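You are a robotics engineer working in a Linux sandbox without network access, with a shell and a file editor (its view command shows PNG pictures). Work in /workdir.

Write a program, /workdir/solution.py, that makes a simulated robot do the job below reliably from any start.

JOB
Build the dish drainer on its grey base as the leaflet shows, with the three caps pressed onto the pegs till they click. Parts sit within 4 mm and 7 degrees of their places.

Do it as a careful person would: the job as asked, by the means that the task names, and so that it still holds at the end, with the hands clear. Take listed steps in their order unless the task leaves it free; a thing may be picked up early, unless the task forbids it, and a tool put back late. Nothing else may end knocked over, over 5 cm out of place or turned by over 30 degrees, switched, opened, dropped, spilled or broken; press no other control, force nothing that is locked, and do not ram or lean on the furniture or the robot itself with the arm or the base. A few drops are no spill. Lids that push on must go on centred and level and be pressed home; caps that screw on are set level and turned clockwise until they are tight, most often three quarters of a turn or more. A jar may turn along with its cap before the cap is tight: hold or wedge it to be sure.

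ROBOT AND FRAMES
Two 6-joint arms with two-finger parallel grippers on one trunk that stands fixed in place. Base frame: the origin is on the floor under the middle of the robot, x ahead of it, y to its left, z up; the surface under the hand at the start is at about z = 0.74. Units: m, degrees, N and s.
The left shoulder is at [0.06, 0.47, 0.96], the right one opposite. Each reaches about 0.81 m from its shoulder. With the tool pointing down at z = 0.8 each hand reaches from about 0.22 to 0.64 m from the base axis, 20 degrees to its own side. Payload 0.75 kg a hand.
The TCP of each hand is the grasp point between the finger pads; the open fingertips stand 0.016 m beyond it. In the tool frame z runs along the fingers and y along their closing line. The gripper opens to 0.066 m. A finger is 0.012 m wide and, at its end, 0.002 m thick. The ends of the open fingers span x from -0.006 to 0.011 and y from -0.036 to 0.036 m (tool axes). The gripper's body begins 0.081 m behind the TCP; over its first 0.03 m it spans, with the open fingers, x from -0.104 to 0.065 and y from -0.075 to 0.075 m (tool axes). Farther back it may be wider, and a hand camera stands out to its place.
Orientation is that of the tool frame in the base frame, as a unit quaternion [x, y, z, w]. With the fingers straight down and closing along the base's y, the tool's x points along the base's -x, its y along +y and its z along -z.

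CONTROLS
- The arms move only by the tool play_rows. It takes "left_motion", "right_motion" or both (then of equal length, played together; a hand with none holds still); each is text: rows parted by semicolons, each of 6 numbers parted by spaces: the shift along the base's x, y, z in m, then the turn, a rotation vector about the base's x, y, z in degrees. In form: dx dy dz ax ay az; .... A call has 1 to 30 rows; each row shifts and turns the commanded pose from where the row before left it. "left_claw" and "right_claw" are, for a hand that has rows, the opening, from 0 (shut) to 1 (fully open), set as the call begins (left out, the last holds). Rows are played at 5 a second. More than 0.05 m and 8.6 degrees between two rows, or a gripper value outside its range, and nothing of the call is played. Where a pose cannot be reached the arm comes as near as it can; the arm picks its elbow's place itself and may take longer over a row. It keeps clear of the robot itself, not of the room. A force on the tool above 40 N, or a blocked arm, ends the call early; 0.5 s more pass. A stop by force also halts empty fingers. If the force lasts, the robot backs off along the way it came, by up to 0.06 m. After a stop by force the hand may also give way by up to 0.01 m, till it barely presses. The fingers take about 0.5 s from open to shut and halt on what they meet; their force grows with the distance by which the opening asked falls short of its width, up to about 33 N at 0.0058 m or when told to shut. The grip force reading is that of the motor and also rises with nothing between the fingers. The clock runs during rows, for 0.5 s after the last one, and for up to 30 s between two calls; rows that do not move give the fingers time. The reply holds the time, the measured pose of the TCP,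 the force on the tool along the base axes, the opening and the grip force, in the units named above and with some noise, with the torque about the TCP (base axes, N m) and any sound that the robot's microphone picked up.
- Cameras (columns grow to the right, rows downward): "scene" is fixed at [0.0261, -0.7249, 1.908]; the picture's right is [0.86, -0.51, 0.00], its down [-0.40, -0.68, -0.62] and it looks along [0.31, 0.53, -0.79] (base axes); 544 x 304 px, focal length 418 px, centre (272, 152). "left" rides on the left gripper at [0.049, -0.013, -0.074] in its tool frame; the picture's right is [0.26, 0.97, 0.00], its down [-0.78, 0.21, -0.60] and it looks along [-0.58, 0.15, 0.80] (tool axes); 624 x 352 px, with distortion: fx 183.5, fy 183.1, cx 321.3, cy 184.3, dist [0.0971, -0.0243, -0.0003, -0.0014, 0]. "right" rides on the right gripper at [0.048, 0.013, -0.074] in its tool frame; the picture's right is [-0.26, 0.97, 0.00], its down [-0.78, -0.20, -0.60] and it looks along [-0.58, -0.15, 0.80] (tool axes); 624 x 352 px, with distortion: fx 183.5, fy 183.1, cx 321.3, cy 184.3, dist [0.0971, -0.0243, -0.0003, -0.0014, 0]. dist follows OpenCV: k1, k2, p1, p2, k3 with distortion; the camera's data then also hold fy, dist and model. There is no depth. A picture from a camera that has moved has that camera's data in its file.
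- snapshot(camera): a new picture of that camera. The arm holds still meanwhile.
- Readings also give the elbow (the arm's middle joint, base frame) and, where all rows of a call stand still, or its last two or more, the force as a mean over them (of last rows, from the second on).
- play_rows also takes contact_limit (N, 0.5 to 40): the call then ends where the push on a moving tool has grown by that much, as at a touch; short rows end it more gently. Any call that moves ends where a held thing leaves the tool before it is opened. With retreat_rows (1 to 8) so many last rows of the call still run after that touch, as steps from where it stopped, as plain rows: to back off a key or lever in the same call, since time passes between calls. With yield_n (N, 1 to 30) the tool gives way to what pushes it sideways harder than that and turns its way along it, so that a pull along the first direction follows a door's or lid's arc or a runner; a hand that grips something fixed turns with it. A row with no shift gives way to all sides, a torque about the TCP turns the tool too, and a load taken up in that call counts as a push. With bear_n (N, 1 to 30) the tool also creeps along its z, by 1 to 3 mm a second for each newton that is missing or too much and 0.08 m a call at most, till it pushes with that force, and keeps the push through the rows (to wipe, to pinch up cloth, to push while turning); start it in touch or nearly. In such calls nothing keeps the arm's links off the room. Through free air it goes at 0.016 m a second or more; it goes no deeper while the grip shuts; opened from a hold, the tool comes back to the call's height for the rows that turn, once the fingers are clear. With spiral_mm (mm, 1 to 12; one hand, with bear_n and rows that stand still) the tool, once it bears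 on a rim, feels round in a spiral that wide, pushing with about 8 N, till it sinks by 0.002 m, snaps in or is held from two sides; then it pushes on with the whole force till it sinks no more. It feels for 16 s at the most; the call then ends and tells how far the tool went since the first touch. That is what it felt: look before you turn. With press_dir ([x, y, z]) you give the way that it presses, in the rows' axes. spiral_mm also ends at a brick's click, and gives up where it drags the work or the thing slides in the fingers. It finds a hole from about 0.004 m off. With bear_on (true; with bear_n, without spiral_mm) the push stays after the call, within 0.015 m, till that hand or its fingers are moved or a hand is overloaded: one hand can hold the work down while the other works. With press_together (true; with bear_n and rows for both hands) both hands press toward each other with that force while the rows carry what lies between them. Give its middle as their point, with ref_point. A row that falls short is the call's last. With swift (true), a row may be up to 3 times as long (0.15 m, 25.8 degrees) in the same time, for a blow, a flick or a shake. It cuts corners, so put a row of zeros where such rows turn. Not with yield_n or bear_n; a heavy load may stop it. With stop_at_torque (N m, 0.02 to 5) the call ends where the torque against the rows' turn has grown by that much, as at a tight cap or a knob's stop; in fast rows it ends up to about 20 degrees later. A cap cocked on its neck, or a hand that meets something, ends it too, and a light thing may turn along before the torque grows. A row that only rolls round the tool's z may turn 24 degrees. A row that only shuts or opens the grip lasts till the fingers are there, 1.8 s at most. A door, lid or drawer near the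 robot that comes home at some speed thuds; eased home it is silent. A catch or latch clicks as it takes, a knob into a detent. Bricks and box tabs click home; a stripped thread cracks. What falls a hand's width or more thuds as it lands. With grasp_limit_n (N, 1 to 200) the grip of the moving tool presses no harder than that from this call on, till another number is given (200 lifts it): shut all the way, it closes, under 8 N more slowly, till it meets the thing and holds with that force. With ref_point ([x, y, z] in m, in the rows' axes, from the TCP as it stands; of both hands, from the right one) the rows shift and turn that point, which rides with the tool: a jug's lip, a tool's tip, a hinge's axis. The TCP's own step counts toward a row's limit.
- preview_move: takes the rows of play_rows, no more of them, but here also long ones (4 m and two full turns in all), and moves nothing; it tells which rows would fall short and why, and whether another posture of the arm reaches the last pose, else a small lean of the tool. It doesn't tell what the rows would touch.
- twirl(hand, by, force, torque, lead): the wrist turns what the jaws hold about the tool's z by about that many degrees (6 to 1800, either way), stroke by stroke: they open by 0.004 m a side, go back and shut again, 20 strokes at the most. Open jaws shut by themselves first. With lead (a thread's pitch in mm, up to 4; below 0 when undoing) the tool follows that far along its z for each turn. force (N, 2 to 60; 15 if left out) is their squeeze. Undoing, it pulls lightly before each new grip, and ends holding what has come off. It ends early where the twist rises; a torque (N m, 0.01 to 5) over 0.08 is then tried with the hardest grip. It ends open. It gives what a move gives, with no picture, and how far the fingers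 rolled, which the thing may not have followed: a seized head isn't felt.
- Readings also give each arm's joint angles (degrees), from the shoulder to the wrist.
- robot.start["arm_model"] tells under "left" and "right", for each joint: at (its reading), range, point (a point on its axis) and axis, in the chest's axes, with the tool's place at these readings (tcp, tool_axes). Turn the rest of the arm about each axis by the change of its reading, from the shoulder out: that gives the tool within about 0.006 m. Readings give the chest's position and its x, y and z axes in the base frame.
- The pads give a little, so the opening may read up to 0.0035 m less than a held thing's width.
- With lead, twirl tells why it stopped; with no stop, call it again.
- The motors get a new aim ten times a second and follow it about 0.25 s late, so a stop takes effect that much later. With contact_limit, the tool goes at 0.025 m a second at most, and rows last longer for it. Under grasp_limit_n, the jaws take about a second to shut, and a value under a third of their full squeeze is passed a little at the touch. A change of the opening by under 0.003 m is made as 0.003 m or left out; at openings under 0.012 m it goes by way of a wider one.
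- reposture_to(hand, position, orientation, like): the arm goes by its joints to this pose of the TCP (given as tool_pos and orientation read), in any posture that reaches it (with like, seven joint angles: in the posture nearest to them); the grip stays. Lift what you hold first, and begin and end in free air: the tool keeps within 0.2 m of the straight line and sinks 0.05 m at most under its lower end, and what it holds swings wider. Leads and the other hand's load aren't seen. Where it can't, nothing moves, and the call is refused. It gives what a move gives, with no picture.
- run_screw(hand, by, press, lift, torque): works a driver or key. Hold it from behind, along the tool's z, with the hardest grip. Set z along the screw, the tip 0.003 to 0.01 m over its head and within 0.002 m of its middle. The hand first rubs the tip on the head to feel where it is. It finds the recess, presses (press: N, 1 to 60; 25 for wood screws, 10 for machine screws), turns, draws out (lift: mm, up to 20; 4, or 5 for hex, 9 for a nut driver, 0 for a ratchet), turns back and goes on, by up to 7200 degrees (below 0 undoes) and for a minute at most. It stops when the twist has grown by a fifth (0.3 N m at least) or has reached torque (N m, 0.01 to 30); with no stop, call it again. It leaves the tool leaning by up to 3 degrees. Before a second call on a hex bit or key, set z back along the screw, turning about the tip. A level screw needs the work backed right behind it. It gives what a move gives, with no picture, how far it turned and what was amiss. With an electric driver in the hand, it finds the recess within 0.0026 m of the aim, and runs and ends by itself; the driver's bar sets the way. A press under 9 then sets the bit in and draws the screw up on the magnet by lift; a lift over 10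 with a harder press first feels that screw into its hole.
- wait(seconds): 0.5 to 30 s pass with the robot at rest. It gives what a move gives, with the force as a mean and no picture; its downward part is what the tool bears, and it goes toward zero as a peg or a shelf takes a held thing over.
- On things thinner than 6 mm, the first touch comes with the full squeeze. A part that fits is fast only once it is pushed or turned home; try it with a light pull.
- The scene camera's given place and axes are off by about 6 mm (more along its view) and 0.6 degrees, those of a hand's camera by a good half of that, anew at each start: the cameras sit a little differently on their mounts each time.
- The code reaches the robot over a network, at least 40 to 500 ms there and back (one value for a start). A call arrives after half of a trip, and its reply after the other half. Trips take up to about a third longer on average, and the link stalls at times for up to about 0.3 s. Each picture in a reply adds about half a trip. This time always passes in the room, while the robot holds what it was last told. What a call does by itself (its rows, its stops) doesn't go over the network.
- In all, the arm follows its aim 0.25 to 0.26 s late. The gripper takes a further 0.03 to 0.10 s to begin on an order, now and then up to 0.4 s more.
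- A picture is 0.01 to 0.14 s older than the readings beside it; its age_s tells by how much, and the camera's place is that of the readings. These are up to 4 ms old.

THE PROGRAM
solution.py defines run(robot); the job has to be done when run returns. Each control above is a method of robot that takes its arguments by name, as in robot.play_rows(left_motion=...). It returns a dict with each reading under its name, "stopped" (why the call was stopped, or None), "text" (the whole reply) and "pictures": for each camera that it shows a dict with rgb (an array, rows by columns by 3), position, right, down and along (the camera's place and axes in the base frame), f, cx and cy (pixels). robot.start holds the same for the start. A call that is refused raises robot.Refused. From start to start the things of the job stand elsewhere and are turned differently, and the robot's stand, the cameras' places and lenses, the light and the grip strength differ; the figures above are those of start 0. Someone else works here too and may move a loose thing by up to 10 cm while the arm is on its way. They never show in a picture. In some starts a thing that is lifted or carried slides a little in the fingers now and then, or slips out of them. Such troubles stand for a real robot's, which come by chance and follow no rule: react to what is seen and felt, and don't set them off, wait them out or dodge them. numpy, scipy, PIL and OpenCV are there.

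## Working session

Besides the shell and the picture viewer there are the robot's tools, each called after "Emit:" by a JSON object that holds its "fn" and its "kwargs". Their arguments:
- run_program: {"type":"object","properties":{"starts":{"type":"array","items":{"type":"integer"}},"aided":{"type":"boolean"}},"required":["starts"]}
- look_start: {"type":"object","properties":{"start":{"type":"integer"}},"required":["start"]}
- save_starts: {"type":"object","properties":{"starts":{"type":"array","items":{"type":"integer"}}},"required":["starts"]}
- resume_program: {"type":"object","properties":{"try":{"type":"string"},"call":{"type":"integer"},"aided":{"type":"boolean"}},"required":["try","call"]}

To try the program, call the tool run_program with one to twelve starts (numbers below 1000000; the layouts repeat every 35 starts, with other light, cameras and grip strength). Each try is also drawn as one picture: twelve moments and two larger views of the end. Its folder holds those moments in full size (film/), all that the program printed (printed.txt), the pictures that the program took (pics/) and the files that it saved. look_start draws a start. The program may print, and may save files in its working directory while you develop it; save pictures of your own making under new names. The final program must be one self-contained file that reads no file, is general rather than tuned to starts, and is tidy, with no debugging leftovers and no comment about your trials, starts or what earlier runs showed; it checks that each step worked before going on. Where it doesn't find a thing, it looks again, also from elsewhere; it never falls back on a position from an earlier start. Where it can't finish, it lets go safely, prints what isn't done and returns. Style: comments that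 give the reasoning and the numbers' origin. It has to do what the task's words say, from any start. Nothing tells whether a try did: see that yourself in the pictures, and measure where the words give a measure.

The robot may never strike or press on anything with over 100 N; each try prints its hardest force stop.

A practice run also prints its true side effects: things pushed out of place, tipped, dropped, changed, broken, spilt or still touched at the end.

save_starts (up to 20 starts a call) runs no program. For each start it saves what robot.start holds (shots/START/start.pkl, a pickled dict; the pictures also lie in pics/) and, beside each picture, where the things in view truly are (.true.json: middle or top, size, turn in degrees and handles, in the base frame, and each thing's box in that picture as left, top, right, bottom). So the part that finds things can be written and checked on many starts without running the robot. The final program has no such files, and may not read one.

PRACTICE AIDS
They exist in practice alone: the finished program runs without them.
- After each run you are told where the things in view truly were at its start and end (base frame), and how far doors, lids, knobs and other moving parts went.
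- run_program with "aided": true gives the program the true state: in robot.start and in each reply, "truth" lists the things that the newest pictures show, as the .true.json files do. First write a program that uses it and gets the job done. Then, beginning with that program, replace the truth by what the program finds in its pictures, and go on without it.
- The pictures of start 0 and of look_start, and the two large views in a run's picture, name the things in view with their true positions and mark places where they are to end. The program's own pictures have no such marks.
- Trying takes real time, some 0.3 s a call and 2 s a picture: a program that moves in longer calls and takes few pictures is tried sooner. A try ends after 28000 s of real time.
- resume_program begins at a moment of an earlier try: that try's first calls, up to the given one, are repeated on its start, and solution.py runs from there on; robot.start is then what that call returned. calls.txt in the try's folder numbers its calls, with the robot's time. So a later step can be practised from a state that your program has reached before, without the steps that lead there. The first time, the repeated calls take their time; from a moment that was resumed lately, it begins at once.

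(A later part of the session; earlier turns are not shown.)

```bash
cd /workdir; cat src/m_job.py
```

```text
# ----------------------------------------------------------------------------
# The job
# ----------------------------------------------------------------------------
class Trouble(Exception):
    """A step did not work; the job goes on from what is known now."""


class Failed(Trouble):
    """A step did not work, and the hold may be to blame."""


class GiveUp(Exception):
    """There is nothing left to try."""


def absent(shown, fitting, pixels, coloured):
    """Whether a thing's edges and its colour together say that it is not there."""
    return (shown > 6 and fitting < 0.35 and coloured < 0.7 or shown > 20 and fitting < 0.2
            or pixels > 150 and coloured < 0.35 and (shown < 6 or fitting < 0.6))


def surely_absent(shown, fitting, pixels, coloured):
    """The same, but proof against glare and against a thing of which only a sliver shows."""
    return shown > 25 and fitting < 0.2 or pixels > 1500 and coloured < 0.3 and fitting < 0.6


def between_fingers(arm, body):
    """The pads give by up to 3.5 mm."""
    return -0.0055 < arm.gap - KINDS[body.kind].width < 0.004


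class Job:
    def __init__(self, robot):
        self.scene = Scene()
        self.arms = self.scene.hands = {name: Arm(self.scene, name, robot) for name in HANDS}
        self.load = dict.fromkeys(self.arms.values())
        self.sweeps, self.tray_set = 0, False

    # ---- getting about ----
    def travel(self, arm, T, margin=0.022):
        for other in self.arms.values():
            if other is not arm:
                self.park(other)
        self.fly(arm, T, margin)

    def fly(self, arm, T, margin=0.022):
        """Up, across at the lowest height that clears everything, and down."""
        A, body = arm.tool_at(arm.q), self.load[arm]
        obstacles = self.scene.obstacles(body)
        hull = None if body is None else load_hull(body.shape, body.T)
        gap = arm.claw * FULL_GAP if body is None else arm.gap
        # Tall things that are lost are most likely still standing near by.
        lowest = max(min(A[2, 3], T[2, 3]), 0.9 if self.scene.missing() else 0)
        for z in np.arange(lowest, max(lowest + 0.001, 1.09), 0.015):
            top = [arm.pull_in(shift(0, 0, max(z - P[2, 3], 0)) @ P) for P in (A, T)]
            path = arm.across(*top)
            if obstacles.clearance(top[:1] + path, gap, hull) > margin:
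                break
        if z > A[2, 3] + 0.002:
            arm.climb(A, z)
        arm.through(path)
        if z > T[2, 3] + 0.002:
            arm.climb(T, T[2, 3], z)

    def park(self, arm):
        T = pose(pointing(), SHOULDER[arm.name] * (1, 1.1, 1) + (0.2, 0, 0.07))
        if arm.miss(T) > 0.05:
            self.fly(arm, T, 0.04)

    def view(self, arm, target, yaw, distance=0.36):
        """Takes a picture with the target 8 degrees ahead of the fingers' line, the middle of what they leave free."""
        target = np.array([target[0], target[1], TABLE_Z])
        outward = unit((target - SHOULDER[arm.name]) * (1, 1, 0))
        for lean in sorted(range(-24, 41, 4), key=lambda lean: abs(lean - 1)):
            R = rot(np.cross(outward, UP) * lean * DEG) @ pointing(yaw)
            T = pose(R, target - R @ (arm.camera.T[:3, 3] + distance * unit(np.array([-0.15, 0, 1]))))
            if np.isfinite(strain(arm, T)):
                break
        else:
            T = arm.pull_in(pose(rot(np.cross(outward, UP) * 25 * DEG) @ pointing(yaw), target - 0.12 * outward + 0.27 * UP))
        body = self.load[arm]
        hull = None if body is None else load_hull(body.shape, body.T)
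        obstacles = self.scene.obstacles(body)
        for _ in range(8):
            if obstacles.clearance([T], arm.gap, hull) > 0.03:
                break
            T = arm.pull_in(shift(0, 0, 0.015) @ T)
        self.travel(arm, T, 0.03)
        return arm.look()

    # ---- seeing ----
    def sweep(self):
        """Sideways views each cover a strip across the table, forward ones a strip along it.
        Each further sweep looks from other places."""
        scene, pictures = self.scene, []
        middle = scene.tray.T[:2, 3] if scene.tray.T[0, 3] else np.array([0.47, 0.05])
        off = 0.06 * np.sqrt(self.sweeps) * heading(2.4 * self.sweeps + 0.8)[:2]
        self.sweeps += 1
        for arm, side in zip(self.arms.values(), (1, -1)):
            if self.load[arm] is None and any(self.load.values()):
                continue
            for ahead, aside, yaw in ((0, 0, -80), (0, 0.05, -25), (-0.15, 0.14, -10), (0, 0.29, -80), (0, 0.52, -70), (0.03, 0.38, 0)):
                pictures.append(self.view(arm, middle + off + (ahead, side * aside), side * yaw))
                if len(pictures) == 1 and scene.tray not in scene.bodies:
                    score, T = find(scene, pictures, "tray", AREA, allowed=BETWEEN_ARMS, count=1)[0]
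                    middle = T[:2, 3] if score > 0.6 else middle
        return pictures

    def survey(self):
        """Finds the parts and the arms' errors together."""
        scene, pictures = self.scene, []
        for arm in self.arms.values():
            self.park(arm)
        fresh = scene.save()
        for _ in range(3):
            pictures = pictures[-12:] + self.sweep()
            scene.restore(fresh)
            for arm in self.arms.values():
                share = scene.fit_mount(arm, [picture for picture in pictures if picture.hand is arm])
                log("mount %.2f" % share)  #dev
            for picture in pictures:
                scene.pose_hands(picture)
                scene.prepare(picture)
            before = scene.save()
            align(scene, pictures, Plane((0.15, -0.7), (0.8, 0.8), 0.007))
            scene.find_parts(pictures, None)
            scene.refit(pictures, before, scene.prior)
            if not scene.missing():
                scene.bound_table(pictures)
                for cap in scene.parts["cap"]:
                    if cap.quality < SURE:
                        scene.lose(cap)
                return
        raise GiveUp("not found: " + ", ".join(body.kind for body in scene.missing()))

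    def take_in(self, picture, body=None):
        """Fits what is near, but for things that are not where they were. Returns what shows of each."""
        scene = self.scene
        scene.pose_hands(picture)
        eye = picture.hand.camera.place()
        near = [one for one in scene.bodies if np.linalg.norm(one.place() - eye) < eye[2] - TABLE_Z + 0.17 + 0.7 * one.shape.high.max()]
        saved = scene.save()
        fits = scene.fit([picture], near, scan=True)
        for carrier in (scene.tray, scene.holder):
            # One that was pushed takes all along that is in it.
            group = [one for one in near if carrier in one.chain()]
            shown, fitting = np.array([(0, 0)] + [fits[one] for one in group]).T
            if shown.sum() > 30 and shown @ fitting < 0.55 * shown.sum():
                usual = scene.save()
                scene.restore(saved)
                scene.loosen(carrier, level(8, 3))
                loose, wide = scene.save(), scene.fit([picture], near, scan=True)
                log("   CARRIER", carrier.kind, "%.0f of %.0f -> %.0f" % (shown @ fitting, shown.sum(), sum(np.prod(wide[one]) for one in group)), (untwist(inv(usual[0][carrier][0]) @ carrier.T) * U).round(1))  #dev
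                if sum(np.prod(wide[one]) for one in group) > max(shown @ fitting + 0.25 * shown.sum(), 0.6 * shown.sum()):
                    saved, fits = loose, wide
                else:
                    scene.restore(usual)
        colours = scene.support(picture)
        odd = [one for one in near if absent(*fits[one], *colours[one])]
        note_view(self, picture.hand, picture, saved, fits, colours, odd, [body] if body else [])  #dev
        if odd:
            scene.restore(saved)
            fits.update(scene.fit([picture], [one for one in near if one not in odd], scan=True))
        for one in near:
            if colours[one][0] > 150:
                one.doubts = (one.doubts + 1) * (one in odd)
        return {one: (*fits.get(one, (0, 0)), *colours[one]) for one in scene.bodies}

    def see(self, arm, body, *needed):
        """Takes a picture. The body is also tried farther from where it was: it may have slid in the fingers.
        It and the other needed things have to be there. Returns the picture."""
        scene, picture = self.scene, arm.look()
        seen, held = self.take_in(picture, body), body is self.load[arm]
        for measure in (6, 18) if held else (1,):
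            saved, before = scene.save(), body.world()
            if held:
                self.slacken(body, measure)
            else:
                scene.loosen(body, level(8, 5) if abs(before[2, 3] - TABLE_Z) < 0.002 else sigma(3, 3, 4, 4, 4, 3))
            wide = scene.fit([picture], [body], scan=True)[body]
            if np.prod(wide) > 1.05 * np.prod(seen[body][:2]) + 3:
                log("   WIDE", np.round(wide, 2), (untwist(inv(saved[0][body][0]) @ body.T) * U).round(1))  #dev
                # So large a shift may be larger still, along a bar, or the fit may have taken the neighbour.
                moved = not held and np.linalg.norm(body.place() - before[:3, 3]) > 0.007
                seen[body] = (99, 0, 999, 0) if moved else (*wide, *scene.support(picture)[body])
            else:
                scene.restore(saved)
            if not absent(*seen[body]):
                break
        for one in (*needed, body):
            if (absent if one is body else surely_absent)(*seen[one]):
                if one is not self.load[arm]:
                    scene.lose(one)
                raise Trouble("the %s is not where it was" % one.kind)
        body.doubts = 0
        return picture

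    def search(self):
        """Looks for what is missing: from close by where it was or seems to be, else over the whole table."""
        scene, visited, sweeps = self.scene, [], self.sweeps
        for body in scene.bodies:
            if body.doubts > 2 and body in scene.bodies and body not in self.load.values():
                scene.lose(body)
        while lost := [body for body in scene.missing() if body.parent is None]:
            places = [body.place() for body in lost if all(np.linalg.norm((body.place() - place)[:2]) > 0.04 for place in visited)]
            close = bool(places) and len(visited) < 3 * (1 + self.sweeps - sweeps)
            if not close and self.sweeps > sweeps + 2:
                raise GiveUp("not found: " + ", ".join(body.kind for body in lost))
            log("SEARCH", "close" if close else "wide", *[(body.kind, body.place().round(3)) for body in lost])  #dev
            visited += places[:close]
            pictures = self.look_round(places[0]) if close else self.sweep()
            for picture in pictures:
                self.take_in(picture)
            checkpoint(self, "search")  #dev
            for body in scene.find_parts(pictures, places[:close]):
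                scene.settle(body)
                log("  found", body.kind, body.place().round(3), scene.spot_of(body) is not None, "up %.2f" % body.world()[2, 2])  #dev

    def look_round(self, place, distance=0.29):
        """Four views from different sides, by the nearer hand or by the one that is at work."""
        arm = min(self.arms.values(), key=lambda arm: np.linalg.norm(place - SHOULDER[arm.name]) - (self.load[arm] is not None))
        azimuth = np.arctan2(*(place - SHOULDER[arm.name])[1::-1])
        return [self.view(arm, place + 0.05 * heading(azimuth + (aside * DEG)), azimuth / DEG + yaw, distance)
                for aside, yaw in ((180, 0), (-90, 55), (0, 0), (90, -55))]

    # ---- handling ----
    def opening(self, arm, body, hold):
        """As wide as the neighbours allow, up to 12 mm a side."""
        obstacles, width = self.scene.obstacles(body), KINDS[body.kind].width
        poses = [backed_off(arm, hold, way) for way in (0, 0.012, 0.025, 0.05)]
        gaps = np.minimum(width + np.array([0.024, 0.018, 0.013, 0.008]), FULL_GAP)
        return max(gaps, key=lambda gap: min(obstacles.clearance(poses, gap), (gap - width) / 2))

    def approach(self, arm, body, G):
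        for way in (0.06, 0.022, 0.0):
            arm.hold = body.world() @ G
            if np.isinf(strain(arm, arm.hold, lenient=True)):
                raise Trouble("the %s is out of reach" % body.kind)
            T = backed_off(arm, body.world() @ G, way)
            if way > 0.05:
                self.travel(arm, T)
            else:
                arm.settle(T, 1.5 * MM)
            self.see(arm, body, *body.chain()[1:])
        if arm.miss(body.world() @ G) > 1.0 * MM:
            arm.settle(body.world() @ G, 1.0 * MM)
        if arm.miss(body.world() @ G) > 7 * MM:
            raise Failed("the hand does not get to the " + body.kind)

    def pick(self, arm, body, G):
        scene = self.scene
        log("PICK", arm.name, body.kind, body.place().round(3), describe(arm, body.world() @ G))  #dev
        arm.claw = self.opening(arm, body, body.world() @ G) / FULL_GAP
        self.approach(arm, body, G)
        claw = arm.claw
        arm.grip(0)
        log("  shut", arm.gap, (untwist(inv(arm.tool.T) @ body.world() @ G) * U).round(1))  #dev
        if not between_fingers(arm, body):
            arm.grip(claw * FULL_GAP)
            scene.lose(body)
            raise Failed("the %s is not between the fingers" % body.kind)
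        # The pads centre the part and square it up, but for a hoop's roll about its sleeve.
        T = twist(untwist(inv(arm.tool.T) @ body.world() @ G) * (1, 0, 1, body.kind == "hoop", 1, 0)) @ inv(G)
        if body.shape.boxes:
            turn = rot(np.cross(T[:3, 1], (0, np.sign(T[1, 1]), 0)))
            T = pose(turn @ T[:3, :3], T[:3, 3] * (1, 0, 1))
        scene.vacate(body)
        scene.put(body, T, sigma(0.5, 0.25, 0.5, 0.35, 0.3, 0.35), arm.tool, inv(T))
        self.slacken(body)
        self.load[arm] = body
        self.disturb(arm)
        A = arm.tool.T
        arm.through([shift(0, 0, up) @ A for up in np.linspace(0.004, 0.028, 7)])
        self.see_held(arm)

    def see_held(self, arm, *needed):
        if not between_fingers(arm, self.load[arm]):
            raise Trouble("the %s has slipped out" % self.load[arm].kind)
        return self.see(arm, self.load[arm], *needed)

    def disturb(self, arm):
        """Whatever stands near the fingers may have been nudged."""
        for body in self.scene.bodies:
            if body.parent is None and distance_to(body.shape, body.T, arm.tool.place()) < 0.04:
                self.scene.loosen(body, sigma(0.4, 0.4, 0, 0, 0, 0.15))

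    def slacken(self, body, measure=1.0):
        """A held part may have turned or slid between the pads."""
        roll = 1.0 if body.kind in ("hoop", "cap") else 0.2
        pitch = 0.6 if body.kind in ("hoop", "peg") and measure <= 1 else 1.5     # these hang from their grip
        self.scene.loosen(body, sigma(0.5, 0.15, 0.5, roll, pitch, 0.2) * measure, axes=inv(body.T))

    def show(self, arm, body, picture, hover):
        """Steel mirrors wood, and pine is lost before pine: holds the part before a plain ground near by."""
        scene, feet = self.scene, KINDS[body.kind].feet
        if scene.doubt(body, feet) < 0.5 * MM:
            return False
        obstacles, hull = scene.obstacles(body), load_hull(body.shape, body.T)
        ways = np.array([(*(radius * heading(angle))[:2], up) for radius, up in ((0.022, 0), (0.04, 0.01), (0.07, 0.03), (0.12, 0.09))
                         for angle in np.arange(10) * 36 * DEG])
        options = [(scene.doubt(body, feet, scene.foresee(picture, body, T)) + np.linalg.norm(way) / 700, T)
                   for way in ways for T in [shift(*way) @ hover]
                   if np.isfinite(strain(arm, T)) and obstacles.clearance([T], arm.gap, hull) > 0.008]
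        shown = False
        for expected, T in sorted(options, key=lambda option: option[0])[:2]:
            if scene.doubt(body, feet) > max(0.5 * MM, 1.2 * expected):
                self.fly(arm, T, 0.008)
                self.see_held(arm)
                log("  show", (T - hover)[:3, 3].round(3), "%.2f %.2f" % (expected / MM, scene.doubt(body, feet) / MM))  #dev
                shown = True
        return shown

    def place(self, arm, body, spot):
        scene, kind = self.scene, spot.kind
        turn, dither = self.best_turn(arm, body, spot), np.eye(4)
        needed = [one for one in [spot.parent] + [seat.body for seat in spot.supports] if one is not None]

        def aim(height):
            return arm.pull_in(shift(0, 0, height) @ spot.goal() @ dither @ turn @ inv(body.T), 0.012)

        def error():
            """The part's origin from its goal, in the base frame."""
            return body.place() - spot.goal()[:3, 3]

        def wide_of_aim():
            """How far the worse foot is from over its place."""
            return np.linalg.norm((apply(body.world(), kind.feet) - apply(spot.goal() @ dither @ turn, kind.feet))[:, :2], axis=1).max()

        log("PLACE", arm.name, body.kind, spot.goal()[:3, 3].round(3), describe(arm, aim(0)))  #dev
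        arm.hold = aim(0)
        self.travel(arm, arm.pull_in(aim(spot.entry + 0.03)))
        for attempt in range(9):
            self.slacken(body, 0.5 if attempt == 0 else 1.0)
            picture = self.see_held(arm, *needed)
            for _ in range(2):
                if spot.entry and self.show(arm, body, picture, aim(spot.entry + 0.02)):
                    self.fly(arm, aim(spot.entry + 0.022), 0.008)
                arm.line(aim(spot.entry + 0.013))
                doubt = scene.doubt(body, kind.feet)
                self.see_held(arm, *needed)
                if scene.doubt(body, kind.feet) <= doubt:
                    break
            if not spot.entry:
                break
            # After three misses the aim itself may be off, so the tries wander outward on a sunflower's spiral.
            wander = np.sqrt(max(attempt - 2, 0))
            dither = flat(*0.7 * MM * wander * heading(2.4 * attempt)[:2], 0.5 * DEG * wander * (-1) ** attempt * (body.kind == "hoop"))
            for again in range(4):
                if again:
                    arm.line(aim(spot.entry + 0.012))
                for height in (0.007, 0.003):
                    arm.line(aim(spot.entry + height))
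                if wide_of_aim() < (0.9 + 0.25 * again) * MM:
                    break
            e0 = error(), wide_of_aim() / MM, again  #dev
            inside = False
            for depth in (0.004, 0.010):
                arm.line(aim(max(spot.entry - depth, -0.001)), 0.002, learn=False)
                log("  plunge", (e0[0] / MM).round(1), "%.1f %d" % e0[1:], (error() / MM).round(1), "F", arm.force, "sd", relative_spread(scene, arm, body, spot), arm.heard)  #dev
                inside = error()[2] < spot.entry - 0.55 * depth
                if not inside or body.kind == "cap":
                    break
            dither = np.eye(4)
            if inside and self.push_home(arm, body, spot, aim, error):
                break
            for one in needed:
                scene.loosen(one, sigma(0.7, 0.7, 0, 0, 0, 0.1))
            A = arm.tool.T
            arm.line(shift(0, 0, spot.entry + 0.008 - error()[2]) @ A, 0.004, learn=False)
            arm.line(aim(spot.entry + 0.025))
        else:
            raise Failed("the %s does not go in" % body.kind)
        if not spot.entry:
            self.lower(arm, aim, error)
        self.release(arm, body, spot)

    def lower(self, arm, aim, error):
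        for over in (0.001, 0.003, 0.005):
            arm.line(aim(-over), 0.003, learn=False)
            log("  down", (error() / MM).round(1), "F", arm.force)  #dev
            if error()[2] < 0.8 * MM:
                break

    def push_home(self, arm, body, spot, aim, error):
        """The hand also goes down where the part stands on the rim and slides in the fingers, so this is looked at."""
        if body.kind == "cap":
            return self.press(arm, aim, error)
        for rocking in ((), (2, -2), (4, -4)) if "rail" in body.kind else ((),):
            # A rail's notches are 0.8 mm wider than the bearers, which have more play than that in their pockets.
            # Where a notch stands on one, moving the rail to and fro draws that bearer under it.
            for way in rocking:
                arm.line(shift(*way * MM * spot.goal()[:3, 0]) @ aim(error()[2] - 0.005), 0.001, learn=False)
                log("  rock", way, (error() / MM).round(1), "F", arm.force)  #dev
                if error()[2] < 1.5 * MM:
                    break
            self.lower(arm, aim, error)
            self.slacken(body)
            self.see_held(arm)
            height = apply(body.world(), spot.kind.feet)[:, 2].max() - spot.goal()[2, 3]
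            log("  home", (error() / MM).round(1), "%.1f" % (height / MM))  #dev
            if not 3.5 * MM < height < 9 * MM:
                break
        return height < (3.5 if "rail" in body.kind else 5) * MM

    def best_turn(self, arm, body, spot):
        """The part may lie otherwise in the fingers than was planned."""
        cost, turn = Site([arm], spot.kind, spot.goal(), self.scene.obstacles(body), True, inv(body.T)[None], LENIENT).best_hold()
        if np.isinf(cost):
            raise Trouble("no room to set the %s as it is held" % body.kind)
        return turn

    def press(self, arm, aim, error):
        """A push bends the soft arm outward unless each joint is given its share of it beforehand."""
        off = np.zeros(3)
        for force in range(4, 37, 3):
            off[:2] -= 0.4 * error()[:2]
            T = shift(*off) @ aim(error()[2] - 1.5 * MM)
            arm.follow([arm.angles_for(T, arm.q)], 1, False, np.array([0, 0, -force, 0, 0, 0]))
            log("  press", force, (error() / MM).round(1), "F", arm.force, arm.heard)  #dev
            if "snap" in arm.heard:
                break
        clicked = "snap" in arm.heard
        arm.line(shift(0, 0, 0.001) @ arm.tool.T, learn=False)
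        return clicked

    def release(self, arm, body, spot):
        scene = self.scene
        arm.line(arm.tool.T, learn=False)
        hold = arm.tool.T
        arm.grip(self.opening(arm, body, hold))
        self.load[arm] = None
        goal = spot.goal()
        scene.put(body, goal if spot.parent is None else inv(spot.parent.world()) @ goal, sigma(1.2, 1.2, 1.5, 1, 1, 1), spot.parent)
        self.disturb(arm)
        arm.through([backed_off(arm, hold, way) for way in (0.006, 0.014, 0.025, 0.04)])
        self.see(arm, body)
        log("  END", (untwist(inv(spot.goal()) @ body.world()) * U).round(1))  #dev
        scene.settle(body)
        if spot.entry and spot.body is not body:
            raise Failed("the %s is not home" % body.kind)
        arm.hold = None

    def carry(self, body, legs):
        for arm, G, spot in legs:
            self.pick(arm, body, G)
            self.place(arm, body, spot)

    def tow(self, way):
        scene, tray = self.scene, self.scene.tray
        _, arm, G = best_tow(scene, way)
        if arm is None:
            return
        log("TOW", arm.name, way.round(3), describe(arm, tray.T @ G))  #dev
        arm.claw = 0.018 / FULL_GAP
        self.approach(arm, tray, G)
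        arm.grip(0)
        if not 0.001 < arm.gap < 0.006:
            raise Failed("the tray's rim is not between the fingers")
        A = arm.tool.T
        try:
            for _ in range(2):
                arm.line(shift(*way) @ A, 0.008, learn=False)
        finally:
            scene.put(tray, shift(*(arm.tool.T - A)[:2, 3]) @ tray.T, level(3, 3), axes=flat(*G[:2, 3], 0))
        hold = arm.tool.T
        arm.grip(0.018)
        arm.hold = None
        arm.through([backed_off(arm, hold, up) for up in (0.01, 0.025, 0.05, 0.08)])
        self.see(arm, tray)
        for picture in self.look_round(tray.place(), 0.22):
            self.take_in(picture)
        log("  tray at", tray.T[:2, 3].round(3), yaw_of(tray.T) / DEG)  #dev

    # ---- the steps ----
    def set_tray(self):
        scene = self.scene
        way, turn = plan_tray(scene)
        if turn:
            scene.turn_round(scene.tray)
        for body in to_put_aside(scene, way):
            _, leg = best_aside(scene, body, way)
            if leg is None:
                raise GiveUp("no room to put the %s aside" % body.kind)
            self.carry(body, [leg])
        if way.any():
            self.tow(way)
        self.tray_set = True

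    def build(self):
        while to_do := self.scene.unfilled():
            checkpoint(self, to_do[0])  #dev
            cost, body, legs = next_route(self.scene, to_do[0])
            log("route %s %.1f" % (to_do[0], cost))  #dev
            if not legs:
                raise GiveUp("no way to the seat of a " + to_do[0])
            self.carry(body, legs)
            self.search()

    def inspect(self):
        """Each part has to show in its seat, in views from both sides."""
        scene = self.scene
        seated = [seat.body for seats in scene.seats.values() for seat in seats]
        views = [self.take_in(self.view(arm, scene.tray.place(), yaw, 0.33))
                 for arm, yaws in zip(self.arms.values(), ((-20, -80), (20, 80))) for yaw in yaws]
        for body in seated:
            pixels, coloured = np.array([view[body][2:] for view in views]).T
            if pixels.sum() > 60 and pixels @ coloured < 0.5 * pixels.sum():
                scene.lose(body)
        if scene.missing():
            raise Trouble("not in its seat: " + ", ".join(body.kind for body in scene.missing()))

    def withdraw(self, arm):
        """Takes a hand that is down among the parts 4 cm back; an empty one opens first."""
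        A, empty = arm.tool.T, self.load[arm] is None
        if A[2, 3] < 0.92:
            if empty and arm.claw == 0:
                arm.grip(arm.gap + 0.008)
            arm.through([backed_off(arm, A, way) if empty else arm.pull_in(shift(0, 0, way) @ A) for way in (0.006, 0.014, 0.025, 0.04)])

    def recover(self):
        """Frees the hands, finds what is missing and puts down what is still held."""
        for arm, body in self.load.items():
            if body is not None and not between_fingers(arm, body):
                self.scene.lose(body)
                self.load[arm] = None
            self.withdraw(arm)
        self.search()
        for arm, body in self.load.items():
            if body is not None:
                spot = best_stop(self.scene, arm, body)
                if spot is None:
                    raise GiveUp("no place for the " + body.kind)
                self.place(arm, body, spot)

    def work(self):
        if self.scene.table is None:
            self.survey()
            checkpoint(self, "survey")  #dev
        self.search()
        if not self.tray_set:
            self.set_tray()
        self.build()
        self.inspect()

    def persist(self):
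        """Goes on from each trouble with what is known then."""
        for troubles in range(30):
            try:
                if troubles:
                    self.recover()
                return self.work()
            except (Trouble, Stopped) as trouble:
                print("Trouble:", trouble)
                log("TROUBLE", trouble)  #dev
                for arm in self.arms.values():
                    if arm.hold is not None and isinstance(trouble, (Failed, Stopped)):
                        arm.failed.append(arm.hold)
                    arm.hold = None
                checkpoint(self, "trouble")  #dev
        raise GiveUp("too many troubles")

    def let_go(self, arm):
        """Lowers what is still held onto whatever is under it, and opens the fingers."""
        body = self.load[arm]
        if body is not None and between_fingers(arm, body):
            obstacles, hull, T = self.scene.obstacles(body), load_hull(body.shape, body.T), arm.tool.T
            while obstacles.clearance([T], arm.gap, hull) > 0.005:
                T = shift(0, 0, -0.002) @ T
            with contextlib.suppress(Stopped):
                arm.line(T, 0.01, learn=False)
        self.load[arm] = None
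        self.withdraw(arm)

    def run(self):
        try:
            self.persist()
            print("The drainer is built.")
        except GiveUp as reason:
            log("GIVEUP", reason)  #dev
            print("Giving up: %s. Not in place: %s." % (reason, ", ".join(self.scene.unfilled()) or "nothing that is known"))
        for step in (self.let_go, self.park):
            for arm in self.arms.values():
                with contextlib.suppress(Stopped):
                    step(arm)

    def resume(self):  #dev
        if getattr(self, "mark", "") in ("trouble", "search"):  #dev
            try: self.recover()  #dev
            except (Trouble, Stopped) as trouble:  #dev
                log("TROUBLE", trouble); self.recover()  #dev
        self.run()  #dev
```

```bash
cd /workdir; cat src/g_arm.py src/e_kin.py src/j_scene.py
```

```text
# ----------------------------------------------------------------------------
# Driving an arm. Each joint is a spring with dry friction: its command has to
# lead it by the sag under its load, plus a band of play toward where it goes.
# ----------------------------------------------------------------------------
GIVE = np.array([0.2, 0.14, 0.15, 0.4, 0.4, 0.8]) * DEG     # turn of each joint per N m
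REACH = 0.586           # shoulder to wrist; the straight arm's 0.606 leaves no room to steer
FULL_GAP = 0.066
STILL = np.array([0.03, 0.04, 0.06, 0.1, 0.08, 0.15]) * DEG    # not worth a move: each is some 0.3 mm at the tool


class Stopped(Exception):
    """A move ended early."""


def weight_torques(hand, q):
    """What the links' weights (0.8, 0.7 and 0.8 kg explain the sag) do to the joints."""
    T, points, axes = forward(hand, q)
    masses = ((1, (points[1] + points[2]) / 2, 0.8), (2, (points[2] + points[4]) / 2, 0.7), (3, points[4] + 0.09 * T[:3, 2], 0.8))
    return np.array([sum(9.81 * m * axes[j] @ np.cross(UP, at - points[j]) for link, at, m in masses if link >= j)
                     for j in range(3)] + [0, 0, 0])


class Arm(Hand):
    def __init__(self, world, name, robot):
        super().__init__(world, name, robot.start)
        self.robot = robot
        self.read(robot.start)
        self.claw, self.wide, self.hold, self.failed = 1.0, np.zeros(6), None, []
        self.lose_command()

    def read(self, reply):
        name, mirror = self.name, -1 if self.name == "left" else 1
        angles = np.delete(reply[name + "_joint angles"], 2) * DEG * (mirror, 1, 1, mirror, 1, mirror)
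        self.q = refine(name, angles, pose(Rotation.from_quat(reply[name + "_orientation"]).as_matrix(), reply[name + "_tool_pos"]))
        self.gap, self.force = reply[name + "_finger_gap"], np.array(reply[name + "_contact_force"])
        self.tool.T = self.tool_at(self.q)
        self.heard = " ".join(line for line in reply.get("text", "").splitlines() if line.startswith("heard"))

    def sag_and_play(self, q):
        """The shoulder's friction grows with its load; the bands were measured in small steps to and fro."""
        load = weight_torques(self.name, q)
        return -GIVE * load, np.array([0.3, 0.11 * abs(load[1]) + 0.03, 0.58, 0.1, 0.1, 0.36]) * DEG + self.wide

    def lose_command(self):
        """At the start and after a stop the command is not known exactly."""
        self.bias, self.side = np.zeros(6), np.zeros(6)
        self.command = forward(self.name, self.q + self.sag_and_play(self.q)[0])[0]

    def lead(self):
        return refine(self.name, refine(self.name, self.q, self.command), self.command) - self.q

    def play(self, commands, still=0, **options):
        """Takes the command through these poses, in rows that stay under the limits of 0.05 m and 8.6 degrees."""
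        rows = []
        for T in commands:
            step = np.r_[T[:3, 3] - self.command[:3, 3], rotvec(T[:3, :3] @ self.command[:3, :3].T) / DEG]
            n = 1 + int(max(np.linalg.norm(step[:3]) / 0.049, np.linalg.norm(step[3:]) / 8.5))
            rows += [step / n] * n
            self.command = T
        rows += [np.zeros(6)] * still
        for i in range(0, len(rows), 30):
            text = ";".join(" ".join("%.6f" % v for v in row) for row in rows[i:i + 30])
            reply = self.robot.play_rows(**{self.name + "_motion": text, self.name + "_claw": self.claw}, **options)
            for arm in self.world.hands.values():
                arm.read(reply)
            if reply["stopped"] or "out of reach" in reply["text"]:
                self.lose_command()
                if "commanded pose is now the measured one" in reply["text"]:
                    self.command = forward(self.name, self.q)[0]
                raise Stopped(reply["stopped"] or "out of reach")
        return reply

    def follow(self, path, still=0, learn=True, push=np.zeros(6)):
        """Takes the joints through these readings. In free air, what is left of the lead is learnt as bias.
        'push' is a force and a torque that the tool is to exert at the end."""
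        before, last, side, commands = self.q, self.q.copy(), self.side.copy(), []
        for i, q in enumerate(path):
            moving = np.abs(q - last) > STILL
            side[moving], last[moving] = np.sign(q - last)[moving], q[moving]
            sag, play = self.sag_and_play(q)
            strain = GIVE * (push @ jacobian(self.name, q)) * (i + 1) / len(path)
            command = last + sag + self.bias + play * side + strain
            commands.append(forward(self.name, np.clip(command, JOINT_LOW, JOINT_HIGH))[0])
        self.play(commands, still)
        self.side = side
        if learn:
            short = (last - self.q) * (last != before)
            far = np.abs(last - before).max() > 8 * DEG
            self.bias += short * (0.6 if far else np.array([0.4, 0.4, 0.35, 0.25, 0.25, 0.25]))
            self.wide += short * side * (0.03 if far else 0.08)

    def line(self, T, step=0.02, still=0, learn=True):
        """Straight to the true pose T."""
        A = self.tool_at(self.q)
        way, turn = T[:3, 3] - A[:3, 3], rotvec(T[:3, :3] @ A[:3, :3].T)
        n = 1 + int(max(np.linalg.norm(way) / step, np.linalg.norm(turn) / (6 * DEG)))
        self.through([pose(rot(turn * s) @ A[:3, :3], A[:3, 3] + way * s) for s in np.arange(1, n + 1) / n], still, learn)

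    def miss(self, T, lever=0.05):
        way = untwist(inv(T) @ self.tool_at(self.q))
        return np.linalg.norm(way[:3]) + lever * np.linalg.norm(way[3:])

    def settle(self, T, within=0.7 * MM, step=0.02):
        """The motors' aims come in steps of about 0.5 mm at the tool, so there is no coming nearer than that."""
        for _ in range(4):
            self.line(T, step)
            if self.miss(T) < within:
                break

    def pull_in(self, T, stretch=0.0):
        """T, leant as far as the wrist cannot bend, and drawn level toward the shoulder as far as it is out of reach."""
        for _ in range(4):
            w = wrist_of(self.name, self.nominal(T))
            over = np.hypot(*w[:2]) - np.sqrt(max((REACH + stretch) ** 2 - w[2] ** 2, 0.01))
            T = shift(*-unit(w[:2]) * max(over, 0)) @ T
            q = self.angles_for(T)
            if q[4] < JOINT_HIGH[4] - 3 * DEG:
                break
            T = pose(rot(forward(self.name, q)[2][4] * 0.7 * (JOINT_HIGH[4] - 4 * DEG - q[4])) @ T[:3, :3], T[:3, 3])
        return T

    def across(self, A, B, step=0.035):
        """Poses after A up to B. Lean and turn change apart, so that what is level at both ends stays level,
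        and the turn goes the way round that the hand's joint allows."""
        ends = []
        for T in (A, B):
            R = T[:3, :3] @ pointing()
            turn = np.arctan2(R[1, 0] - R[0, 1], R[0, 0] + R[1, 1])
            azimuth = np.arctan2(*wrist_of(self.name, T)[1::-1])
            ends.append(np.r_[T[:3, 3], rotvec(rot(-turn * UP) @ R), azimuth + wrap(turn - azimuth)])
        change = ends[1] - ends[0]
        n = 1 + int(max(np.linalg.norm(change[:3]) / step, np.linalg.norm(change[3:]) / (7 * DEG)))
        return [self.pull_in(pose(rot(v[6] * UP) @ rot(v[3:6]) @ pointing(), v[:3]))
                for v in np.linspace(*ends, n + 1)[1:]]

    def climb(self, T, z, start=None):
        """Straight up or down over T to the height z, in steps that begin and end short."""
        start = T[2, 3] if start is None else start
        s = np.linspace(0, 1, 3 + int(abs(z - start) / 0.03))[1:]
        self.through([self.pull_in(shift(0, 0, start - T[2, 3] + (z - start) * k) @ T) for k in s * s * (3 - 2 * s)])

    def through(self, poses, still=0, learn=True):
        self.follow(list(itertools.accumulate(poses, lambda q, P: self.angles_for(P, q), initial=self.q))[1:], still, learn)

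    def grip(self, gap, rows=3):
        self.claw = float(np.clip(gap / FULL_GAP, 0, 1))
        self.play([], rows)

    def look(self):
        picture = self.world.take(self, self.robot.snapshot(camera=self.name)["pictures"][self.name])
        picture.n = self.robot.n  #dev
        return picture


# ----------------------------------------------------------------------------
# The arms' geometry, as the arm model in robot.start gives it. The six angles
# are: heading, shoulder, elbow, forearm roll, wrist bend and hand roll.
# ----------------------------------------------------------------------------
SHOULDER = {"left": np.array([0.06, 0.47, 0.96]), "right": np.array([0.06, -0.47, 0.96])}
UPPER_ARM, FOREARM, HAND_LENGTH = np.array([0.06, 0.0, 0.3]), 0.3, 0.1997
JOINT_AXES = np.eye(3)[[2, 1, 1, 0, 1, 0]]
TOOL_AXES = np.array([[0.0, 0, 1], [0, 1, 0], [-1, 0, 0]])
JOINT_LOW = np.array([-175, -104, 2, -175, -105, -175]) * DEG
JOINT_HIGH = np.array([175, 70, 178, 175, 126, 175]) * DEG


def forward(hand, q):
    """The tool's pose, and a point on each joint's axis with that axis."""
    R, p, points, axes = np.eye(3), SHOULDER[hand], [], []
    links = (np.zeros(3), UPPER_ARM, np.zeros(3), (FOREARM, 0, 0), np.zeros(3), (HAND_LENGTH, 0, 0))
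    for axis, angle, link in zip(JOINT_AXES, q - np.array([0, 0, np.pi / 2, 0, 0, 0]), links):
        points.append(p)
        axes.append(R @ axis)
        R = R @ rot(axis * angle)
        p = p + R @ link
    return pose(R @ TOOL_AXES, p), np.array(points), np.array(axes)


def jacobian(hand, q):
    """Shift of the TCP and turn of the tool, in base axes, for a turn of each joint."""
    T, points, axes = forward(hand, q)
    return np.c_[np.cross(axes, T[:3, 3] - points), axes].T


def wrist_of(hand, T):
    """From the shoulder to the wrist; T may be a stack of poses."""
    return T[..., :3, 3] - HAND_LENGTH * T[..., :3, 2] - SHOULDER[hand]


def inverse(hand, T, near=None):
    """The angles with the elbow up; the arm is stretched toward what it cannot reach. The wrist may bend
    either way: the one is taken that leaves the forearm's roll nearest to that of 'near', or to zero."""
    x, y, z = np.moveaxis(wrist_of(hand, T), -1, 0)
    a, d = np.linalg.norm(UPPER_ARM), np.sqrt(x * x + y * y + z * z)
    at_shoulder = np.arccos(np.clip((a * a + d * d - FOREARM ** 2) / (2 * a * d), -1, 1))
    at_elbow = np.arccos(np.clip((d * d - a * a - FOREARM ** 2) / (2 * a * FOREARM), -1, 1))
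    crank = np.arctan2(UPPER_ARM[0], UPPER_ARM[2])
    turn, shoulder, elbow = np.arctan2(y, x), np.arctan2(np.hypot(x, y), z) - at_shoulder - crank, at_elbow + crank
    ahead = heading(turn) * np.sin(shoulder + elbow)[..., None] + UP * np.cos(shoulder + elbow)[..., None]
    left = heading(turn + np.pi / 2)
    R = np.stack([ahead, left, np.cross(ahead, left)], -2) @ T[..., :3, :3] @ TOOL_AXES.T
    roll, spin = np.arctan2(R[..., 1, 0], -R[..., 2, 0]), np.arctan2(R[..., 0, 1], R[..., 0, 2])
    other = np.abs(wrap(roll - (0 if near is None else near[3]))) > np.pi / 2
    bend = np.arccos(np.clip(R[..., 0, 0], -1, 1)) * np.where(other, -1, 1)
    return np.stack([turn, shoulder, elbow, wrap(roll + np.pi * other), bend, wrap(spin + np.pi * other)], -1)


def refine(hand, q, T):
    """Angles near q that fit the pose T: a pose is read finer (0.03 mm, 0.04 degrees) than they are (0.03 degrees)."""
    now, weight = forward(hand, q)[0], 1 / np.repeat([0.03 * MM, 0.04 * DEG], 3)
    J = jacobian(hand, q) * weight[:, None]
    error = np.r_[T[:3, 3] - now[:3, 3], rotvec(T[:3, :3] @ now[:3, :3].T)] * weight
    return q + np.linalg.solve(J.T @ J + np.eye(6) / (0.1 * DEG) ** 2, J.T @ error)


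# ----------------------------------------------------------------------------
# The things of this job, and how they are told in a set of pictures
# ----------------------------------------------------------------------------
AREA = Plane((0.1, -0.85), (0.92, 0.9))     # all that the arms reach, with room for a bar's far end
FROM_SHOULDERS = np.array([np.linalg.norm(AREA.xy - SHOULDER[name][:2], axis=-1) for name in HANDS])
BETWEEN_ARMS = FROM_SHOULDERS.max(0) < 0.9      # the tray stands before the robot
SURE, LIKELY = 1.5, 1.25    # of 2 for edges and colour; the leaflet's pictures of the parts get up to 1.4 from afar

# Where hoops and pegs stand in their holder; a hoop's holes are narrow, a peg can lean by 3 degrees.
HOLDER_SLOTS = {"hoop": [flat(0.044 * i, 0.028, 90 * DEG, 0.005) for i in range(-2, 3)],
                "peg": [shift(0.066 * i, -0.065, 0.005) for i in range(-1, 2)]}
IN_HOLE = {"hoop": sigma(0.4, 0.4, 0.3, 1.5, 0.2, 0.4), "peg": sigma(0.4, 0.4, 0.3, 1.5, 1.5, 0)}


STANDS_ON = {"hoop rail": "bearer", "peg rail": "bearer", "hoop": "hoop rail", "peg": "peg rail", "cap": "peg", "cup": "peg rail"}


def look_alikes(body):
    """The turns of a part that leave its colour about where it is. A hoop's colour is that of its sleeve alone."""
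    middle = shift(*body.shape.skin().mean(0) * (0, 0, 1))
    steps = 36 if body.kind == "hoop" else 4 if body.shape.boxes else 2
    ends = (0, np.pi) if body.kind == "peg rail" else (0,)
    return np.array([middle @ pose(rot([2 * np.pi * i / steps, 0, 0])) @ flat(0, 0, end) @ inv(middle) for i in range(steps) for end in ends])


class Spot:
    """A place for a part: its pose under a parent, how deep it goes in there, and the part that is in it."""

    def __init__(self, kind, T, parent=None, entry=0.0):
        self.kind, self.T, self.parent, self.entry = kind, T, parent, entry
        self.supports, self.body = [], None

    def goal(self):
        """A seat follows the parts under it, which have some play in their own seats."""
        if not self.supports or any(seat.body is None for seat in self.supports):
            return self.T if self.parent is None else self.parent.world() @ self.T
        poses = [seat.body.world() @ inv(seat.T) @ self.T for seat in self.supports]
        if len(poses) == 1:
            return poses[0]
        a, b = (apply(T, (apply(inv(self.T), seat.T[:3, 3])[0], 0, 0)) for T, seat in zip(poses, self.supports))
        return flat(*(a + b)[:2] / 2, np.arctan2(*(b - a)[1::-1]), (self.parent.world() @ self.T)[2, 3])


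class Scene(World):
    def __init__(self):
        super().__init__()
        counts = {"tray": 1, "holder": 1, **{kind: len(seats) for kind, seats in STEPS}}
        self.parts = {kind: [self.add(Node(kind, np.eye(4), None, kind), np.zeros(6)) for _ in range(n)]
                      for kind, n in counts.items()}
        self.tray, self.holder = self.parts["tray"][0], self.parts["holder"][0]
        self.rails = self.parts["hoop rail"] + self.parts["peg rail"]
        self.edge, self.table, self.reachable = 0.0, None, BETWEEN_ARMS
        self.seats = {}
        for kind, poses in STEPS:
            self.seats[kind] = [Spot(KINDS[kind], T, self.tray, KINDS[kind].entry) for T in poses]
            for i, seat in enumerate(self.seats[kind]):
                below = self.seats.get(STANDS_ON.get(kind), [])
                seat.supports = below[i:i + 1] if kind == "cap" else below
        self.slots = {kind: [Spot(KINDS[kind], T, self.holder, 0.019) for T in poses] for kind, poses in HOLDER_SLOTS.items()}
        for kind, slots in self.slots.items():
            for slot, body in zip(slots, self.parts[kind]):
                slot.body, body.T, body.parent = body, slot.T, self.holder

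    def missing(self):
        return [body for bodies in self.parts.values() for body in bodies if body not in self.bodies]

    def unfilled(self):
        """The kinds of the empty seats, in the leaflet's order."""
        return [kind for kind, seats in self.seats.items() for seat in seats if seat.body is None]

    def spots(self, kind):
        """The seats and slots for this sort of part, as far as what carries them is there."""
        return [spot for spot in self.seats.get(kind, []) + self.slots.get(kind, []) if all(seat.body for seat in spot.supports)]

    def spot_of(self, body):
        return next((spot for spot in self.seats.get(body.kind, []) + self.slots.get(body.kind, []) if spot.body is body), None)

    def vacate(self, body):
        if spot := self.spot_of(body):
            spot.body = None

    @contextlib.contextmanager
    def imagined(self):
        saved = self.save()
        spots = {spot: spot.body for spots in (*self.seats.values(), *self.slots.values()) for spot in spots}
        yield
        self.restore(saved)
        for spot, body in spots.items():
            spot.body = body

    def imagine(self, body, spot):
        self.vacate(body)
        body.T, body.parent, spot.body = spot.T, spot.parent, body

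    def lose(self, body):
        """The body is not where it was thought; that place is kept as where to look first."""
        self.forget(body)
        self.vacate(body)
        body.T, body.parent, body.doubts = body.world(), None, 0

    def settle(self, body):
        """Tells from a part's pose whether it is home in a seat or slot, stands on the table or lies astray."""
        X, feet = body.world(), KINDS[body.kind].feet
        self.vacate(body)
        lean = np.cross(X[:3, 2], UP)
        upright = pose(rot(lean) @ X[:3, :3], X[:3, 3])
        for spot in self.spots(body.kind):
            goal = spot.goal()
            # Of the headings in which the part looks alike it takes the seat's, since other seats follow it.
            turn = max(spot.kind.turns, key=lambda turn: goal[:3, 0] @ (X @ turn)[:3, 0])
            off = apply(X @ turn, feet) - apply(goal, feet)
            # A seat leaves under 2 mm of play, and what stands on its rim is 7 mm higher at least; so a part at
            # the right height is in it. One that others are seated on is there, however little of it shows.
            measure = 1 + 2 * any(seat.body and spot in seat.supports for seats in self.seats.values() for seat in seats)
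            near = np.abs(off[:, 2]).max() < 0.003 * measure and np.linalg.norm(off[:, :2], axis=1).max() < 0.0045 * measure
            if spot.body is None and near and X[2, 2] > np.cos(5 * DEG * measure):
                T = shift(0, 0, goal[2, 3] - X[2, 3]) @ (X if body.kind in IN_HOLE else upright) @ turn
                spot.body = body
                return self.put(body, inv(spot.parent.world()) @ T, IN_HOLE.get(body.kind, level(0.7, 0.3)), spot.parent)
        for floor, parent in ((TABLE_Z, None), (TABLE_Z + 0.006, self.tray)):
            if np.abs(apply(X, feet)[:, 2] - floor).max() < 0.0028 and X[2, 2] > np.cos(5 * DEG):
                T = shift(0, 0, floor - X[2, 3]) @ upright
                return self.put(body, T if parent is None else inv(parent.T) @ T, level(1, 0.5), parent)
        return self.put(body, X, sigma(1.5, 1.5, 1.5, 2, 1, 1))

    def obstacles(self, *without):
        return Obstacles((body.shape, body.world()) for body in self.bodies + self.scenery if body not in without)

    def prior(self, body):
        return IN_HOLE[body.kind] if body.parent is self.holder else level(6, 3)

    def find_edge(self, pictures):
        """The table's near edge runs across, somewhere before the tray: the floor turns to bare top there."""
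        bare, seen = AREA.lay(self, pictures, TABLE_Z, lambda picture: picture.bare)
        x, y = AREA.xy[:, 0, 0], AREA.xy[0, :, 1]
        middle = np.abs(y - self.tray.T[1, 3]) < 0.4
        share = (bare * seen)[:, middle].sum(1) / (seen[:, middle].sum(1) + 5)
        rise = np.convolve(share, np.repeat([1, -1], 8), "same") * (x < self.tray.T[0, 3] - 0.1)
        self.edge = x[np.argmax(rise)]
        self.reachable = (x > self.edge)[:, None] & (np.abs(y - self.tray.T[1, 3]) < 0.7) & (FROM_SHOULDERS.min(0) < 0.8)

    def bound_table(self, pictures):
        """Things are put down between those that stood there and on bare top that adjoins them, up to 25 mm
        from its end. Not behind the tray: the leaflet leans there."""
        bare, seen = AREA.lay(self, pictures, TABLE_Z, lambda picture: picture.bare)
        x, y, back = AREA.xy[:, 0, 0], AREA.xy[0, :, 1], self.tray.T[0, 3] + 0.13
        taken = np.concatenate([apply(body.world(), body.shape.P)[:, 1] for body in self.bodies])
        between = (y > taken.min() - 0.02) & (y < taken.max() + 0.02)
        stretches = ndimage.label(between | ((bare * (seen > 0.1))[(x > self.edge + 0.02) & (x < back)].mean(0) > 0.8))[0]
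        top = y[stretches == stretches[between][0]]
        self.table = np.array([(self.edge, min(top[0] + 0.025, taken.min())), (back, max(top[-1] - 0.025, taken.max()))])

    def riders(self, body):
        return [one for ones in self.parts.values() for one in ones if one.parent is body]

    def confirm(self, pictures, body, T, spread):
        """Tries the body near T. Returns how well its edges and its colour agree with the pictures, up to 2."""
        self.put(body, T, spread)
        for rider in self.riders(body):
            self.put(rider, rider.T, IN_HOLE.get(rider.kind, level(1, 0.5)) / 3, body)
        views, group = best_views(self, pictures, body, 3), [body] + self.riders(body)
        shown, fitting = np.array(list(self.fit(views, group, scan=True).values())).T
        fitting, colour = shown @ fitting / (shown.sum() + 1), np.mean([colour_share(self, views, one) for one in group])
        log("confirm %s %s: %.0f %.2f colour %.2f" % (body.kind, body.place().round(3), shown.sum(), fitting, colour))  #dev
        return (fitting + colour) * (fitting > 0.3 and colour > 0.6)

    def take_best(self, pictures, body, tries, close):
        """Confirms the tries in turn till one is beyond doubt, and keeps the best if it is sure. One that is only likely
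        counts near the places looked at from 'close' by (anywhere if that is None); else it is where to look next."""
        before = self.save()
        best = (LIKELY, before)
        for arguments in tries:
            quality = self.confirm(pictures, body, *arguments)
            if quality > best[0]:
                best = (quality, self.save())
            self.restore(before)
            if quality > 1.65:
                break
        T = best[1][0][body][0]
        near = close is None or any(np.linalg.norm(T[:3, 3] - place) < 0.15 for place in close)
        self.restore(best[1] if near or best[0] >= SURE else before)
        body.T, body.quality = T, best[0]
        return body in self.bodies

    def find_standing(self, pictures, body, close=None):
        found = [T for score, T in find(self, pictures, body.kind, AREA, allowed=self.reachable) if score > 0.6]
        if not self.riders(body):
            return self.take_best(pictures, body, [(T, level(6, 3)) for T in found], close)
        turned = [T @ flat(0, 0, turn) for T in found[:2] for turn in np.array((0, np.pi)) + np.pi * (T[:2, 0] @ body.T[:2, 0] < 0)]
        return self.take_best(pictures, body, [(T, level(8, 4)) for T in turned], close)

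    def find_fallen(self, pictures, body, close):
        """A part that fell may lie anyhow. Where none is made out, the likeliest spot of its colour is kept as where to look next."""
        clues = Clues(self, pictures, body.shape)
        places = clues.peaks(self.table[0] - (0, 0.02), self.table[1] + (0.05, 0.02))
        found = sorted((clues.best_pose(place) for place in places), key=lambda one: -one[0])
        log("clues", [(round(float(s), 2), X[:3, 3].round(3).tolist()) for s, X in found])  #dev
        if found and body.quality <= LIKELY:
            body.T = found[0][1]
        tries = [(X, sigma(2, 2, 2, *[10 if body.kind == "cap" else 3] * 3)) for clue, T in found if clue > max(0.15, 0.7 * found[0][0])
                 for X in T @ look_alikes(body) if apply(X, body.shape.bulk[:, :3])[:, 2].min() > TABLE_Z - 0.006]
        return self.take_best(pictures, body, tries, close)

    def find_part(self, pictures, body, close):
        """One that was lost over a seat may have fallen into it."""
        seats = [spot.goal() for spot in self.spots(body.kind) if spot.body is None and spot.parent in self.bodies]
        tries = [(shift(0, 0, 0.003) @ T, sigma(3, 3, 4, 3, 3, 2)) for T in seats if np.linalg.norm(T[:2, 3] - body.T[:2, 3]) < 0.04]
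        return (self.take_best(pictures, body, tries, []) or body.kind not in HOLDER_SLOTS and self.find_standing(pictures, body, close)
                or self.table is not None and self.find_fallen(pictures, body, close))

    def sort_rails(self, pictures, rails):
        """The rails differ by their holes alone, which also tell the peg rail's ends apart."""
        poses = [[rail.T, rail.T @ flat(0, 0, np.pi)] for rail in rails]
        views = [best_views(self, pictures, rail, 3) for rail in rails]
        contrast = np.array([[[hole_contrast(self, seen, SHAPES[rail.kind], T) for T in both] for seen, both in zip(views, poses)]
                             for rail in rails])
        log("holes", str(contrast[-2:].astype(float).round(2).tolist()))  #dev
        for i, j in zip(*linear_sum_assignment(-contrast.max(2))):
            self.put(rails[i], poses[j][contrast[i, j].argmax()], level(2, 1))
            rails[i].shape = SHAPES[rails[i].kind]

    def find_parts(self, pictures, close):
        """Large things first: each makes the cameras' places surer and explains its colour away for the next."""
        if self.tray not in self.bodies and not self.find_standing(pictures, self.tray):
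            return []
        if self.table is None:
            self.find_edge(pictures)
            self.scenery = [Node("leaflet", find_leaflet(self, pictures, self.tray.place()), None, "leaflet")]
        if self.holder not in self.bodies:
            self.find_standing(pictures, self.holder)
        wanted = [body for body in self.rails + [one for kind in ("bearer", "hoop", "peg", "cup", "cap") for one in self.parts[kind]]
                  if body not in self.bodies and body.parent is None]
        rails = [body for body in wanted if body in self.rails]
        for rail in rails:
            rail.shape = SHAPES["rail"]
        for body in wanted:
            self.find_part(pictures, body, close)
        if rails and all(rail in self.bodies for rail in rails):
            self.sort_rails(pictures, rails)
        else:
            for rail in rails:
                self.forget(rail)
        return [body for body in wanted if body in self.bodies]
```

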